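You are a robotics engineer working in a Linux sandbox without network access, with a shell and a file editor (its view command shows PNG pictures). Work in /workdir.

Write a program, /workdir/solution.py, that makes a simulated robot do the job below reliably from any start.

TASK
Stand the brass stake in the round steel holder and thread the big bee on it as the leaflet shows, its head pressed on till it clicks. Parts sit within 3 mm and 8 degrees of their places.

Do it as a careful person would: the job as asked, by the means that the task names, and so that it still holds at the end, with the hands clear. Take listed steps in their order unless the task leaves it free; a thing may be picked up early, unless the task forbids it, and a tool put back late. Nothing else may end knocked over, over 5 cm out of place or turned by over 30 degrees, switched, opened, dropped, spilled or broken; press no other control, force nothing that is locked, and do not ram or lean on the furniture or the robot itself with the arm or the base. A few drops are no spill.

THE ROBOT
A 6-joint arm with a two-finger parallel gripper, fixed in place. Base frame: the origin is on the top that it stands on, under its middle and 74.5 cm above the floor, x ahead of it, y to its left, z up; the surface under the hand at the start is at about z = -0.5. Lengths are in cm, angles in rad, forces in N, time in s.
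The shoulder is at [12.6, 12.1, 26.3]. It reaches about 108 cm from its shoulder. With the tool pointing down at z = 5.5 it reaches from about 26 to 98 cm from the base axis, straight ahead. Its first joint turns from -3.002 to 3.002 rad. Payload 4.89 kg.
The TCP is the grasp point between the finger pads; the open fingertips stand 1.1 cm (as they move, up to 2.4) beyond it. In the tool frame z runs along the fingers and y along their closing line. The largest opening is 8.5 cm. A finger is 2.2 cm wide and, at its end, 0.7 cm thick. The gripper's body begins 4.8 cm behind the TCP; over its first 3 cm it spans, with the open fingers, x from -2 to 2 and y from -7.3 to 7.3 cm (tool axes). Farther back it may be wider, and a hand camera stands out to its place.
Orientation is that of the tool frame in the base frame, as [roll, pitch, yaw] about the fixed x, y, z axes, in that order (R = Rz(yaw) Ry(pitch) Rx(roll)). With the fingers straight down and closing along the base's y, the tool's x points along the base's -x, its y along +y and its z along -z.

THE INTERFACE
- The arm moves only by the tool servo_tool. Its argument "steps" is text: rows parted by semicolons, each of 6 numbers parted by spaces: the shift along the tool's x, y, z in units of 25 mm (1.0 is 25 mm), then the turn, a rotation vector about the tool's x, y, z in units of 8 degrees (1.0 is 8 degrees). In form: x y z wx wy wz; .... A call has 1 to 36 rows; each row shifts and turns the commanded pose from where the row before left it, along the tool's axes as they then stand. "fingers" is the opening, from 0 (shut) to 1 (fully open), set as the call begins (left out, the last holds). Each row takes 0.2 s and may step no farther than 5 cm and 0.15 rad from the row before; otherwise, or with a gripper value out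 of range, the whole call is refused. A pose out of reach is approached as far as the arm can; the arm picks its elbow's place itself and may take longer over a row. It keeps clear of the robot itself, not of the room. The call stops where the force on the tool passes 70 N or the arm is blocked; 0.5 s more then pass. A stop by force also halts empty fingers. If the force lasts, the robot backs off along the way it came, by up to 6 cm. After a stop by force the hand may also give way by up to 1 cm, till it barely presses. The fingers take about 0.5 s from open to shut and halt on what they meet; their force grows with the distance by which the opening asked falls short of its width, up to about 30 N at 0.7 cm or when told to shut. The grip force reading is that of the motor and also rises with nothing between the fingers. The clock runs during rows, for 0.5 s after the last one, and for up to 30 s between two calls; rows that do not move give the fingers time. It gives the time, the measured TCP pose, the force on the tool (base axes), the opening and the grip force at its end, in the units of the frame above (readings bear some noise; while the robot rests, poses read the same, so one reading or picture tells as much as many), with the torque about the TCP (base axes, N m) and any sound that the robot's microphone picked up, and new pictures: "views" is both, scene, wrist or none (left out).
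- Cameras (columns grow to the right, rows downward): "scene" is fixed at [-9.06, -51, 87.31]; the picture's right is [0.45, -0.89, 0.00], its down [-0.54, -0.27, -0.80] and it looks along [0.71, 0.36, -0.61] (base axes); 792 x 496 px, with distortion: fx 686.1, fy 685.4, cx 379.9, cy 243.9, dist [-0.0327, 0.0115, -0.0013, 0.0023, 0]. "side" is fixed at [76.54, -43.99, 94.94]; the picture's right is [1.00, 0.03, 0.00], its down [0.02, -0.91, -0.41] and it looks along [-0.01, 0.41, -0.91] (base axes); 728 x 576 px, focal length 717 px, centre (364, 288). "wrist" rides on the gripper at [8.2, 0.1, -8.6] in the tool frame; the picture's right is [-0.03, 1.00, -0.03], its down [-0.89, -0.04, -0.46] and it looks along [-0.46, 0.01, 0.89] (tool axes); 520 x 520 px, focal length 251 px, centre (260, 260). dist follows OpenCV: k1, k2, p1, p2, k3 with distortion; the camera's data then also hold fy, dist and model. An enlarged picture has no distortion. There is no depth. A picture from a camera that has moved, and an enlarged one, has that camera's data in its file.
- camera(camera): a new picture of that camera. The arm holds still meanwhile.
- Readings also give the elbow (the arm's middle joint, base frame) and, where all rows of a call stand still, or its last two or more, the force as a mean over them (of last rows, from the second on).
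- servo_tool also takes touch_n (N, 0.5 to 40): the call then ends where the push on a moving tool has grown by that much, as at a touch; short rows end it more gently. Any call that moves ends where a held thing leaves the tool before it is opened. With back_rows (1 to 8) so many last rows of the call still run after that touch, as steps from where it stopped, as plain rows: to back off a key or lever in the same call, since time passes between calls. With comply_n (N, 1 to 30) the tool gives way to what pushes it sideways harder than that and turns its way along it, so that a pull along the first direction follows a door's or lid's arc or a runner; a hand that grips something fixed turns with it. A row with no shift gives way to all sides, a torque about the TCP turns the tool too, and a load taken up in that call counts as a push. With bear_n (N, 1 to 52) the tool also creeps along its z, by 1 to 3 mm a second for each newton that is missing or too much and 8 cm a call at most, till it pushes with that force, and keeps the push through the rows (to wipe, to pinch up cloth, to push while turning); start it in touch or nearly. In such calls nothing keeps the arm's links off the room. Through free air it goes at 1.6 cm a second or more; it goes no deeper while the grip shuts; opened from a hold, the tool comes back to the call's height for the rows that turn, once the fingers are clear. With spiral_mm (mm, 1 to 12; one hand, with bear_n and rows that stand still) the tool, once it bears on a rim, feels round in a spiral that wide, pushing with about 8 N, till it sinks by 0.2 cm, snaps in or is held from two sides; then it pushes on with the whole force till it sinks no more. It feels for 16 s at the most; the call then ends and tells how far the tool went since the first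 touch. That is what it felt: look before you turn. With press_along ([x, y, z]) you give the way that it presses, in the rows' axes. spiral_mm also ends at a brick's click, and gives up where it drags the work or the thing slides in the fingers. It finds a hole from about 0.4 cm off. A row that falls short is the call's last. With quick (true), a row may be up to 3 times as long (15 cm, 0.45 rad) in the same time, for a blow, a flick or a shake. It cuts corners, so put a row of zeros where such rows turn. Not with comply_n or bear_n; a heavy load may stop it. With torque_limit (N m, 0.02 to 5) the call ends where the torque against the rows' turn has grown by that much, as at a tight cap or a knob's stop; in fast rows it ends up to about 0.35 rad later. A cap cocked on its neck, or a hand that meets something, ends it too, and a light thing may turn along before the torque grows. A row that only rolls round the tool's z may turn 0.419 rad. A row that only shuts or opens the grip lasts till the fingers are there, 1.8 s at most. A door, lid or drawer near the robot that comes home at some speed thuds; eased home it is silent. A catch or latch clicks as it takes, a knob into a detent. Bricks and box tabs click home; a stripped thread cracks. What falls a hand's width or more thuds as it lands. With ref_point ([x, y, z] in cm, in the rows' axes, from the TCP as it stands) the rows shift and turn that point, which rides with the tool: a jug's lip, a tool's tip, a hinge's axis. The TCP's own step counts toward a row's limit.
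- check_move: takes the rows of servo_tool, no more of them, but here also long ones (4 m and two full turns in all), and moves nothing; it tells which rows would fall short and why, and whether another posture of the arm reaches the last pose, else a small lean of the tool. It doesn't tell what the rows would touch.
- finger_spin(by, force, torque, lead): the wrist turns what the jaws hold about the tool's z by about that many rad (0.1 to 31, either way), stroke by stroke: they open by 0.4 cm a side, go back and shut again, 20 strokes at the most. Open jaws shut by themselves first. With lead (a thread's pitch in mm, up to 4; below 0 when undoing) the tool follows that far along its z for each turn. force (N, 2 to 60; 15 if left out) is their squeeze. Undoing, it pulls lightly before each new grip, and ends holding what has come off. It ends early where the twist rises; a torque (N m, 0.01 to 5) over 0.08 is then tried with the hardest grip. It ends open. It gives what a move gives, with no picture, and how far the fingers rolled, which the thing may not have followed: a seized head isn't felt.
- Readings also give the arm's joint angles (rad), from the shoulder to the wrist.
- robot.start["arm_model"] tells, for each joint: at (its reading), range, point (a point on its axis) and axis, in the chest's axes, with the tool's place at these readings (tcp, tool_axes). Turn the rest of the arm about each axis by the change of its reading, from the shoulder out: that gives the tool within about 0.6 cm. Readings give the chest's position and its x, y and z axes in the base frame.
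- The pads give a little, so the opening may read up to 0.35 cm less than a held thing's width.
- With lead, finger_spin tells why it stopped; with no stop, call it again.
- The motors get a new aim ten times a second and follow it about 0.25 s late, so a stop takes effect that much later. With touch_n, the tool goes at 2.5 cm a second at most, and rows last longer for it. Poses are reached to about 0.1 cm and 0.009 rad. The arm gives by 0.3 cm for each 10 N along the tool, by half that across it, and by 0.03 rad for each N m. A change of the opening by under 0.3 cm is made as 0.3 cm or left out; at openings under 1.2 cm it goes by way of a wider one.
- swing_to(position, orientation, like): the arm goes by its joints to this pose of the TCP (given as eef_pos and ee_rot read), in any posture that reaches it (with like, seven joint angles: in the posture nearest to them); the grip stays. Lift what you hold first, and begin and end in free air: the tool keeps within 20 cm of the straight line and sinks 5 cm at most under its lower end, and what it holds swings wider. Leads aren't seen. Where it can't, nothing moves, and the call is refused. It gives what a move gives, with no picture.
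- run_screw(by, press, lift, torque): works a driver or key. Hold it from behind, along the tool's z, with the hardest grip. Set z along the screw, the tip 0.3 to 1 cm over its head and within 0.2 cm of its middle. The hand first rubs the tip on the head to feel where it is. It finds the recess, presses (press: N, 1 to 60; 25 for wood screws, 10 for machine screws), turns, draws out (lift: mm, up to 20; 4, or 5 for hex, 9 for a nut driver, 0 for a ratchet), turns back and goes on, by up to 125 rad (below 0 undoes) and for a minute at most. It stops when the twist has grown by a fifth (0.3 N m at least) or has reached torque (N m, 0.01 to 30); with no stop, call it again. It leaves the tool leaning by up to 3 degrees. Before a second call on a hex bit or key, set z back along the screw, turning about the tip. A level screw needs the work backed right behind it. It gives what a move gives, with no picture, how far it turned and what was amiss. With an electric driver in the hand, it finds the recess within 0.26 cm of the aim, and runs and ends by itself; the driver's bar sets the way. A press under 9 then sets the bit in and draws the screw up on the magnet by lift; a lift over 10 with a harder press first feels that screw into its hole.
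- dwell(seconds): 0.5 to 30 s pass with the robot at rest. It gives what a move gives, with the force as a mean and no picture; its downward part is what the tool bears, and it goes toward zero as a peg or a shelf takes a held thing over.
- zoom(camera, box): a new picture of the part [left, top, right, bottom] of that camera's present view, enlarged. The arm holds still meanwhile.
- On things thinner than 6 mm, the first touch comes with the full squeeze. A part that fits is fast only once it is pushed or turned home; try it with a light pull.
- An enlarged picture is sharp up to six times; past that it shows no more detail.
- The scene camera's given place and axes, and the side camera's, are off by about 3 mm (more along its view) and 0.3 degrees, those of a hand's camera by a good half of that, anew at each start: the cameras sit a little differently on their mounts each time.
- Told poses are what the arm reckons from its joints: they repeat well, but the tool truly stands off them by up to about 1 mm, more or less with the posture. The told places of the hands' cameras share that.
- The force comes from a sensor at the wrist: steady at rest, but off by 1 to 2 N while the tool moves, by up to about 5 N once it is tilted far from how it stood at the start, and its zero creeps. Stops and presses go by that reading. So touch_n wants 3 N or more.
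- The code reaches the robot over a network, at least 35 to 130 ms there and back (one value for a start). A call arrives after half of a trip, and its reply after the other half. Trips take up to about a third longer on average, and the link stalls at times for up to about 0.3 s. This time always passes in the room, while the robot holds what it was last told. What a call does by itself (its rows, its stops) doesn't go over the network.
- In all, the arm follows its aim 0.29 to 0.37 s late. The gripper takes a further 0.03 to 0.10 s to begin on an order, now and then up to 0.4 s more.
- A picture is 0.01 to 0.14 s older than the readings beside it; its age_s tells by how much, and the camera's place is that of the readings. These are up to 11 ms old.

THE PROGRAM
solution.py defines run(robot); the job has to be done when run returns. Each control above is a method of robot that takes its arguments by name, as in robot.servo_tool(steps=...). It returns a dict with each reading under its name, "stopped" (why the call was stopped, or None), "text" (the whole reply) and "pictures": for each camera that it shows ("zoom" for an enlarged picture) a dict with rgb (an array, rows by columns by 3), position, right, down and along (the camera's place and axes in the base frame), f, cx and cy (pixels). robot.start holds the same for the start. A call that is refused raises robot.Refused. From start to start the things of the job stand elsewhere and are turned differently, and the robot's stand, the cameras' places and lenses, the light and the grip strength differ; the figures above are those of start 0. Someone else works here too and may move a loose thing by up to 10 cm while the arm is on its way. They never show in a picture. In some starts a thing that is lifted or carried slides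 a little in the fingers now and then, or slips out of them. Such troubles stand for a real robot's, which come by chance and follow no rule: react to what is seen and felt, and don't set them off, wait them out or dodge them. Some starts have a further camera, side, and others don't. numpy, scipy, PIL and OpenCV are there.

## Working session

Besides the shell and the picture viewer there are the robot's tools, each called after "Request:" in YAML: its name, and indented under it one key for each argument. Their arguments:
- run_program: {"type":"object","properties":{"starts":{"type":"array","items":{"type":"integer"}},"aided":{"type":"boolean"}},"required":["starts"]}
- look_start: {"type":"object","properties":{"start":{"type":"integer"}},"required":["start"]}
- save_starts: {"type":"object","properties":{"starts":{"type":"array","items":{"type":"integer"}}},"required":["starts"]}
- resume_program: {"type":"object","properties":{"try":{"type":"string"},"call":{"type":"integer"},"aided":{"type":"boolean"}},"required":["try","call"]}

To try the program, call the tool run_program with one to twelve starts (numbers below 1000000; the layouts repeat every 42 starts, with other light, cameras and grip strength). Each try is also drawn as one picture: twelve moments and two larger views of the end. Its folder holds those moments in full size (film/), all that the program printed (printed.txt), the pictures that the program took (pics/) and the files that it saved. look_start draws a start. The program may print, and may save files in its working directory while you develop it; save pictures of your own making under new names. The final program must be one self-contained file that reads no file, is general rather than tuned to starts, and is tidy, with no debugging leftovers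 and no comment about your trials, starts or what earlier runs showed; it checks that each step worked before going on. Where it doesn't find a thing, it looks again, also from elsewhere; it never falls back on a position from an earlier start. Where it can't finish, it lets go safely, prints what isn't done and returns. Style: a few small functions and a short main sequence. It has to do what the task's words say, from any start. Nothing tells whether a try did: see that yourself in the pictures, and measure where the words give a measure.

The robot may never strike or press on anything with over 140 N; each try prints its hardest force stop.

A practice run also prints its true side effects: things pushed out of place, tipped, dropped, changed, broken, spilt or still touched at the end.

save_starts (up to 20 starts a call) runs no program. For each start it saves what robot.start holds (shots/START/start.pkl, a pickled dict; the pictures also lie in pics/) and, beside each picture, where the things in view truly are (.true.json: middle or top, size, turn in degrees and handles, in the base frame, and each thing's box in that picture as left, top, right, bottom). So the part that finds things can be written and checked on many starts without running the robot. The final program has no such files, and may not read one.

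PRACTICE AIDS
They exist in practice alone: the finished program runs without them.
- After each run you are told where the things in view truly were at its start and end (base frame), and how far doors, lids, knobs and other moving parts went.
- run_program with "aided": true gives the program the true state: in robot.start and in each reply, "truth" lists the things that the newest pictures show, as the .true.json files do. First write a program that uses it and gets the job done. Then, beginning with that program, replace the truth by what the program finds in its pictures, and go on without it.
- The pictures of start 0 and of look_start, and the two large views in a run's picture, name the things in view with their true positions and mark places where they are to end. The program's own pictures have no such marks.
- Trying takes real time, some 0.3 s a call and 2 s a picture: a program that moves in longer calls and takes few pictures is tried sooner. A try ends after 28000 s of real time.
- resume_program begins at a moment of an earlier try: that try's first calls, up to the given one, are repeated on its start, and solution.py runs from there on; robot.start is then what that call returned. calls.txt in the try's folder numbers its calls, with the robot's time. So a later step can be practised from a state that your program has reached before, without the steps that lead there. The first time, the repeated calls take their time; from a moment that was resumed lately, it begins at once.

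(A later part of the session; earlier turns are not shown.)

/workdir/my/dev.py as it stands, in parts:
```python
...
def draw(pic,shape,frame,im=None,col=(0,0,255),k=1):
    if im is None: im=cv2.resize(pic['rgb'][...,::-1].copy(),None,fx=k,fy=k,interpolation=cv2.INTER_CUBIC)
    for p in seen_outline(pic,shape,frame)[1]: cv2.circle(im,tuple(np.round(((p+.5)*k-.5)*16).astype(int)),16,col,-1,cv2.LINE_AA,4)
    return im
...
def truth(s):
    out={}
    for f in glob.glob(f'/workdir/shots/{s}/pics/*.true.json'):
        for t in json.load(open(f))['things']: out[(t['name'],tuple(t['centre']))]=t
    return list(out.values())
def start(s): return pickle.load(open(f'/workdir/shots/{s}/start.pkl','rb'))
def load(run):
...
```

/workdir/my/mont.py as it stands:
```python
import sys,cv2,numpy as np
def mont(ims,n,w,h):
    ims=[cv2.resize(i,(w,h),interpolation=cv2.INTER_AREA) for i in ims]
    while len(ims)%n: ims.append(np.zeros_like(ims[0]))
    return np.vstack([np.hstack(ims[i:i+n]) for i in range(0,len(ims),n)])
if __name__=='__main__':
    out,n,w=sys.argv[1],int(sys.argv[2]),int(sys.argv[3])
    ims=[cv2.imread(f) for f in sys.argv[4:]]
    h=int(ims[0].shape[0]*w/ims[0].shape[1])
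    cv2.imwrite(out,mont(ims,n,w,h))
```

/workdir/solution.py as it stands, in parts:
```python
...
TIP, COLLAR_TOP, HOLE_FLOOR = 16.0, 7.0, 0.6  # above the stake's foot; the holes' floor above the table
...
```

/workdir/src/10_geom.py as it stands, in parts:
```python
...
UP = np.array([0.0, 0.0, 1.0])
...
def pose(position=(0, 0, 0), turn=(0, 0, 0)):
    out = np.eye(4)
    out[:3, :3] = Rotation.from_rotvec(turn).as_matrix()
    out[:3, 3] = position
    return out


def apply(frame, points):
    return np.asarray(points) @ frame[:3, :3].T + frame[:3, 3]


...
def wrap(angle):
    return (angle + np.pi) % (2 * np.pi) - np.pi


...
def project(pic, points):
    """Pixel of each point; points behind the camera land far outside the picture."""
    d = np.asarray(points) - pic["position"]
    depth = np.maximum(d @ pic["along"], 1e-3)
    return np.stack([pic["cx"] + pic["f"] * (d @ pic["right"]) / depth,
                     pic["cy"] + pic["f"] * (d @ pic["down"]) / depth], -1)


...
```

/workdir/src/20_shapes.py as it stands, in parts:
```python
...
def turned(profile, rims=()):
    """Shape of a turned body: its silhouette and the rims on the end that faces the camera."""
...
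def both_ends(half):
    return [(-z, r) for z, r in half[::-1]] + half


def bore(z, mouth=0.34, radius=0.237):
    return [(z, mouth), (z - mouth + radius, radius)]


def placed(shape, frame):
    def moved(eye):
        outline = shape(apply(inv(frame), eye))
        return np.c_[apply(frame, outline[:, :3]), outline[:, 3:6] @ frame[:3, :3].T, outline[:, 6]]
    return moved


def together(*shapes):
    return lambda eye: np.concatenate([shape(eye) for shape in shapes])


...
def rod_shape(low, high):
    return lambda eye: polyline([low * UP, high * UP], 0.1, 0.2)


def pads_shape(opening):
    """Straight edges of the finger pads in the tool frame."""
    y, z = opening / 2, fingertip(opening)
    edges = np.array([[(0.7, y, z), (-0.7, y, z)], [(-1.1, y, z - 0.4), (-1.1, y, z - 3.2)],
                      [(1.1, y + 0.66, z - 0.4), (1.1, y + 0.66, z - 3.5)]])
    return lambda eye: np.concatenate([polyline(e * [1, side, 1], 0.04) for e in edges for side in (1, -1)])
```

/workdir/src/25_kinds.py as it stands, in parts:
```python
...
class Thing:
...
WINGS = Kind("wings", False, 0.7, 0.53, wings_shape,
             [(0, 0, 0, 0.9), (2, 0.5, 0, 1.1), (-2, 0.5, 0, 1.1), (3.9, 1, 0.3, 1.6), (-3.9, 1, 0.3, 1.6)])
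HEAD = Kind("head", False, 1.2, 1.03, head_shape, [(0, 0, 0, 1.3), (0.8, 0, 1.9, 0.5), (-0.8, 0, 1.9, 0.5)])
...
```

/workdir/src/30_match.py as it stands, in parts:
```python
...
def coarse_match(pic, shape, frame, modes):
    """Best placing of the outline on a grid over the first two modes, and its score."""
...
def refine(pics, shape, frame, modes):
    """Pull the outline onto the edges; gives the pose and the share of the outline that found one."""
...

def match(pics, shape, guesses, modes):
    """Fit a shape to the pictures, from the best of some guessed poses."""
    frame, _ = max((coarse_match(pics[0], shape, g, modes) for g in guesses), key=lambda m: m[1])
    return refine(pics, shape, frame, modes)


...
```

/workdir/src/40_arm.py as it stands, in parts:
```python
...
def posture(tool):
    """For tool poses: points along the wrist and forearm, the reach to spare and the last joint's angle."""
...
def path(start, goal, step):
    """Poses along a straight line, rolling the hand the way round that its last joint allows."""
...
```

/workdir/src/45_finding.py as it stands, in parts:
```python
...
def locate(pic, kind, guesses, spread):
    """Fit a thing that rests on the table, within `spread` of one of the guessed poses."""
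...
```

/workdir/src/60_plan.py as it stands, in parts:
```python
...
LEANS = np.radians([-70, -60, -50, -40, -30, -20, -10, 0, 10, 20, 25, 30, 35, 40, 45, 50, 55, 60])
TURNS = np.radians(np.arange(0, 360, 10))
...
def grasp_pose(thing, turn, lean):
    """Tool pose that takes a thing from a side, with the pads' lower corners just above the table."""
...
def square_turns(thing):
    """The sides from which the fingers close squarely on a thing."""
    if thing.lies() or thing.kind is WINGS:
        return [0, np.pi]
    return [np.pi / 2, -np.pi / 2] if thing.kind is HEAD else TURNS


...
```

View /workdir/my/a.png

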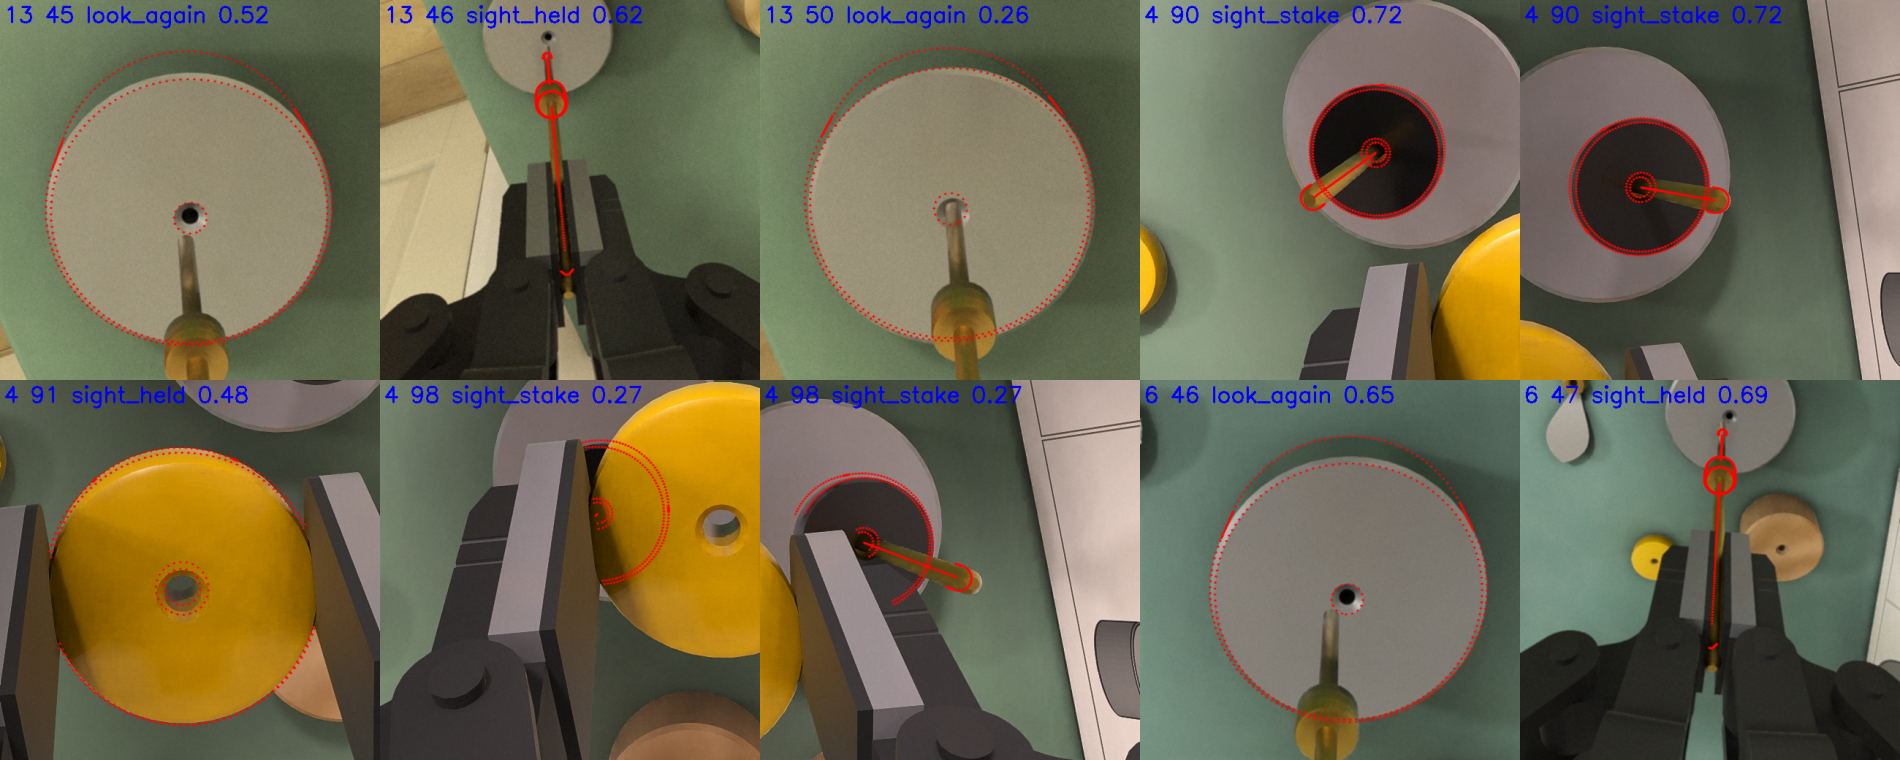

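```bash
cd /workdir/my && cat t7.py; python - <<'EOF'
from dev import *
S=sorted(int(os.path.basename(d)) for d in glob.glob('../shots/*'))
for s in S:
  for t in truth(s):
    k={'pair of large wings':WINGS,'bee head':HEAD}.get(t['name'])
    if not k: continue
    F=pose(t['centre'],np.radians(t['yaw'])*UP)
    F=F@pose((0,-.85,-.1)) if k is WINGS else F@pose(turn=(np.radians(t['tilt']),0,0))@pose((0,0,-.62))
    th=Thing(k,F);best=None
    ways=[(a,l) for a in TURNS for l in LEANS if -0.72<l];P=np.array([grasp_pose(th,*w) for w in ways]);_,sp,ro=posture(P)
    ok=(sp>0.4)&(abs(ro)<2.93);mis=np.array([abs(wrap(w[0]-np.array(square_turns(th)))).min() for w in ways])
    m=np.degrees(mis[ok].min()) if ok.any() else 999
    if m>0: print(s,k.name,round(norm(F[:2,3]-[6,0])),round(m),sorted({round(np.degrees(ways[i][1])) for i in np.where(ok&(mis<np.radians(m+1)))[0]}))
EOF
```

```text
from dev import *
for e in oldlog(10)[2:4]:
    p=e['pic'];c=np.array([74.1,-4.8,1.03]);B,_=match([p],ball_shape,[pose(c)],freedom((1,1,.3)))
    F,q=refine([p],head_shape,B,freedom((.2,.2,.1),(0,0,.1)))
    m=np.uint8((p['rgb'].min(2)>190));n,lab,st,ce=cv2.connectedComponentsWithStats(m)
    for i in range(1,n):
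        if st[i,4]<200: continue
        v,u=np.nonzero(lab==i);d=unit(p['along']+(u[:,None]-p['cx'])/p['f']*p['right']+(v[:,None]-p['cy'])/p['f']*p['down']);o=p['position']-F[:3,3]
        b=d@o;P=o+d*(-b-np.sqrt(np.maximum(b*b-o@o+1.22**2,0)))[:,None];P=P@F[:3,:3];print(st[i,4],P.mean(0),np.linalg.norm(P-P.mean(0),axis=1).mean())
5 head 102 10 [45, 50]
12 wings 98 20 [-40, -30, 30, 35, 40, 45, 50, 55, 60]
14 head 104 50 [45, 50, 55]
```

```bash
cd /workdir/my && python - <<'EOF'
from dev import *
from collections import Counter
S=sorted(int(os.path.basename(d)) for d in glob.glob('../shots/*'))
print(Counter((t['name'],t['tilt']) for s in S for t in truth(s)))
print([t for t in truth(0) if 'leaflet' in t['name']])
print(start(0)['arm_model'])
for r in glob.glob('../runs/015_*'):
    L=pickle.load(open(r+'/rec.pkl','rb'));E=np.array([x[2]['elbow'] for x in L if 'elbow' in x[2]]);print(r,E[E[:,2].argmin()])
EOF
```

```text
Counter({('flat bead', 0): 162, ('round punch', 0): 89, ('thumb nut', 0): 59, ('round steel holder', 0): 54, ('tapered tail bead', 0): 54, ('pair of large wings', 0): 54, ('barrel bead', 0): 54, ('bee head', 90): 53, ('cutter die', 0): 43, ('can strip', 0): 40, ('strip rest', 0): 34, ('guide plate', 0): 31, ('brass stake', 1): 29, ('cutter leaflet', 0): 23, ('brass stake', 2): 20, ('wooden stake rest', 0): 9, ('brass stake', 3): 5, ('bee leaflet', 0): 5, ('punch stand', 0): 2, ('bee head', 0): 1})
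[]
{'at': [-0.49934, 0.01606, 0.0, 1.91637, 1.9333, 1.57062, -0.50021], 'range': [[-2.96706, 2.96706], [-1.65806, 1.95477], [0.0, 0.0], [0.03491, 2.86234], [-1.15192, 4.76475], [-2.96706, 2.96706], [-3.05433, 3.05433]], 'point': [[6.0, 0.0, 0.0], [12.61, 12.11, 0.0], [12.61, 12.11, 0.0], [6.94, 0.29, 42.5], [39.12, -17.27, 28.63], [45.2, -6.12, 28.63], [53.99, -10.91, 18.64]], 'axis': [[0.0, 0.0, 1.0], [0.4789, 0.8779, 0.0], [0.0, 0.0, 0.0], [0.4789, 0.8779, 0.0], [-0.4789, -0.8779, 0.0], [-0.8779, 0.4789, -0.0008], [0.0008, -0.0002, -1.0]], 'slides': [False, False, False, False, False, False, False], 'tcp': [54.0, -10.92, 4.43], 'tool_axes': [[-1.0, -0.0008, -0.0008], [-0.0008, 1.0, -0.0002], [0.0008, -0.0002, -1.0]]}
../runs/015_start6 [47.21  5.39 35.12]
../runs/015_start8 [45.5  11.81 36.49]
../runs/015_start13 [45.08 -8.82 40.32]
../runs/015_start9 [45.89 -1.01 40.9 ]
../runs/015_start4 [47.5  -1.5  35.52]
../runs/015_start3 [45.19  4.4  41.99]
```

```bash
cd /workdir && cp -r src my/src_v1 && cat > src/25_kinds.py <<'EOF'
# ---------------------------------------------------------------- the things of the job

@dataclass(eq=False)
class Kind:
    name: str
    warm: bool  # yellow, brass or wood rather than black or grey
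    radius: float
    rests: dict  # for each tilt in degrees at which it can rest, the height of its origin
    shape: object
    balls: list  # (x, y, z, radius) that enclose it

    def resting(self, tilt, spot=0):
        return pose(spot + self.rests[tilt] * UP, (np.radians(tilt), 0, 0))


@dataclass(eq=False)
class Thing:
    kind: Kind
    frame: np.ndarray
    quality: float = 1.0

    def tilt(self):
        return np.degrees(np.arccos(np.clip(self.frame[2, 2], -1, 1)))

    def lies(self):
        return 15 < self.tilt() < 165

    def is_planted(self):
        return self.kind is STAKE and not self.lies()

    def rest_height(self):
        return self.kind.rests[min(self.kind.rests, key=lambda tilt: abs(tilt - self.tilt()))]

    def carried_by(self, frame):
        return Thing(self.kind, frame @ self.frame)


def balls_of(things):
    return np.array([[*apply(t.frame, ball[:3]), ball[3]] for t in things for ball in t.kind.balls]).reshape(-1, 4)


def round_kind(name, warm, rests, profile, rims):
    radius = max(r for _, r in profile)
    return Kind(name, warm, radius, rests, turned(profile, rims), [(0, 0, 0, np.hypot(radius, 0.8 * rests[0]))])


FLAT = {0: 0.55, 90: 1.8}, both_ends([(0.4, 1.8), (0.503, 1.755)]), both_ends([(0.503, 1.755)] + bore(0.55))
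YELLOW = round_kind("yellow flat bead", True, *FLAT)
BLACK = round_kind("black flat bead", False, *FLAT)
BARREL = round_kind("barrel bead", True, {0: 0.8, 90: 1.45}, both_ends([(0.405, 1.45), (0.682, 1.333)]),
                    both_ends([(0.682, 1.333)] + bore(0.8)))
TAIL = round_kind("tail bead", False, {0: 1.0, 49: 1.27, 87: 1.55, 180: 1.0},
                  [(-1, 0.815), (-0.51, 1.24), (-0.11, 1.47), (0.19, 1.566), (0.9, 1.6), (1, 1.5)],
                  [(1, 1.5), (-1, 0.815), (-1, 0.34)] + bore(1))
NUT = round_kind("thumb nut", True, {0: 0.7}, both_ends([(0.7, 1.4)]), [(0.7, 0.45)])
REST = round_kind("stake rest", True, {0: 1.5}, both_ends([(1.5, 2.8)]), [(1.5, 2.8)])
HOLDER = round_kind("holder", False, {0: 1.7}, [(1.55, 3.8), (1.7, 3.65)], [(1.7, 0.43), (1.5, 0.22)])
WINGS = Kind("wings", False, 0.7, {0: 0.53}, wings_shape,
             [(0, 0, 0, 0.9), (2, 0.5, 0, 1.1), (-2, 0.5, 0, 1.1), (3.9, 1, 0.3, 1.6), (-3.9, 1, 0.3, 1.6)])
HEAD = Kind("head", False, 1.2, {0: 1.03, 90: 1.2}, head_shape,
            [(0, 0, 0, 1.3), (0.8, 0, 1.9, 0.5), (-0.8, 0, 1.9, 0.5)])
STAKE = Kind("stake", True, 0.2, {0: 0.6, 92.6: 0.92}, stake_shape, [(0, 0, z, 0.9) for z in np.arange(0.5, TIP, 1.5)])
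LEAFLET_ORDER = [STAKE, TAIL, YELLOW, BLACK, YELLOW, WINGS, BARREL, HEAD]


EOF
python - <<'EOF'
import re
p='/workdir/src/20_shapes.py';s=open(p).read()
s=s.replace('''def pads_shape(opening):''','''TIP, COLLAR_TOP, HOLE_DEPTH = 16.0, 7.0, 2.8  # along the stake from its foot
collar_shape = placed(turned(both_ends([(0.54, 0.6), (0.58, 0.56)]), [(0.58, 0.56)]), pose(6.4 * UP))
tip_shape = placed(point_shape, pose(TIP * UP))
stake_top_shape = together(collar_shape, rod_shape(COLLAR_TOP + 0.2, TIP - 0.6), tip_shape)
stake_shape = together(stake_top_shape, rod_shape(0.6, 4.6), placed(point_shape, pose(turn=(np.pi, 0, 0))))


def pads_shape(opening):''')
open(p,'w').write(s)

p='/workdir/src/30_match.py';s=open(p).read()
s=s.replace('''def match(pics, shape, guesses, modes):
    """Fit a shape to the pictures, from the best of some guessed poses."""
    frame, _ = max((coarse_match(pics[0], shape, g, modes) for g in guesses), key=lambda m: m[1])
    return refine(pics, shape, frame, modes)
''','''def match(pics, shape, guesses, modes, tries=1):
    """Fit a shape to the pictures, from the most promising of some guessed poses."""
    starts = sorted((coarse_match(pics[0], shape, guess, modes) for guess in guesses), key=lambda fit: -fit[1])
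    return max((refine(pics, shape, frame, modes) for frame, _ in starts[:tries]), key=lambda fit: fit[1])
''')
open(p,'w').write(s)
EOF
cd my && python - <<'EOF'
from dev import *
L=load('015_start13');L6=load('015_start6')
ims=[]
for p,c in ((L[45][2]['pictures']['zoom'],(88.3,-18.9,1.2)),(L[50][2]['pictures']['zoom'],(88.3,-18.9,1.2)),(L6[46][2]['pictures']['zoom'],(75.2,29.3,.8))):
  for sp in ((1,1,0),(1,1,.2)):
    t=locate(p,HOLDER,[pose(c)],sp);print(t.frame[:3,3],t.quality)
  im=draw(p,HOLDER.shape,t.frame,k=2);ims.append(im);u=(2*project(p,t.frame[:3,3]+1.7*UP)).astype(int);ims.append(im[u[1]-90:u[1]+90,u[0]-90:u[0]+90])
cv2.imwrite('a.png',mont(ims,6,310,310))
EOF
```

```text
[ 88.315 -19.172   1.2  ] 0.6790123456790124
[ 88.297 -19.168   1.309] 0.7962962962962963
[ 88.317 -19.142   1.2  ] 0.7222222222222222
[ 88.305 -19.142   1.294] 0.8024691358024691
[75.445 29.334  0.8  ] 0.7839506172839507
[75.442 29.333  0.815] 0.7839506172839507
```

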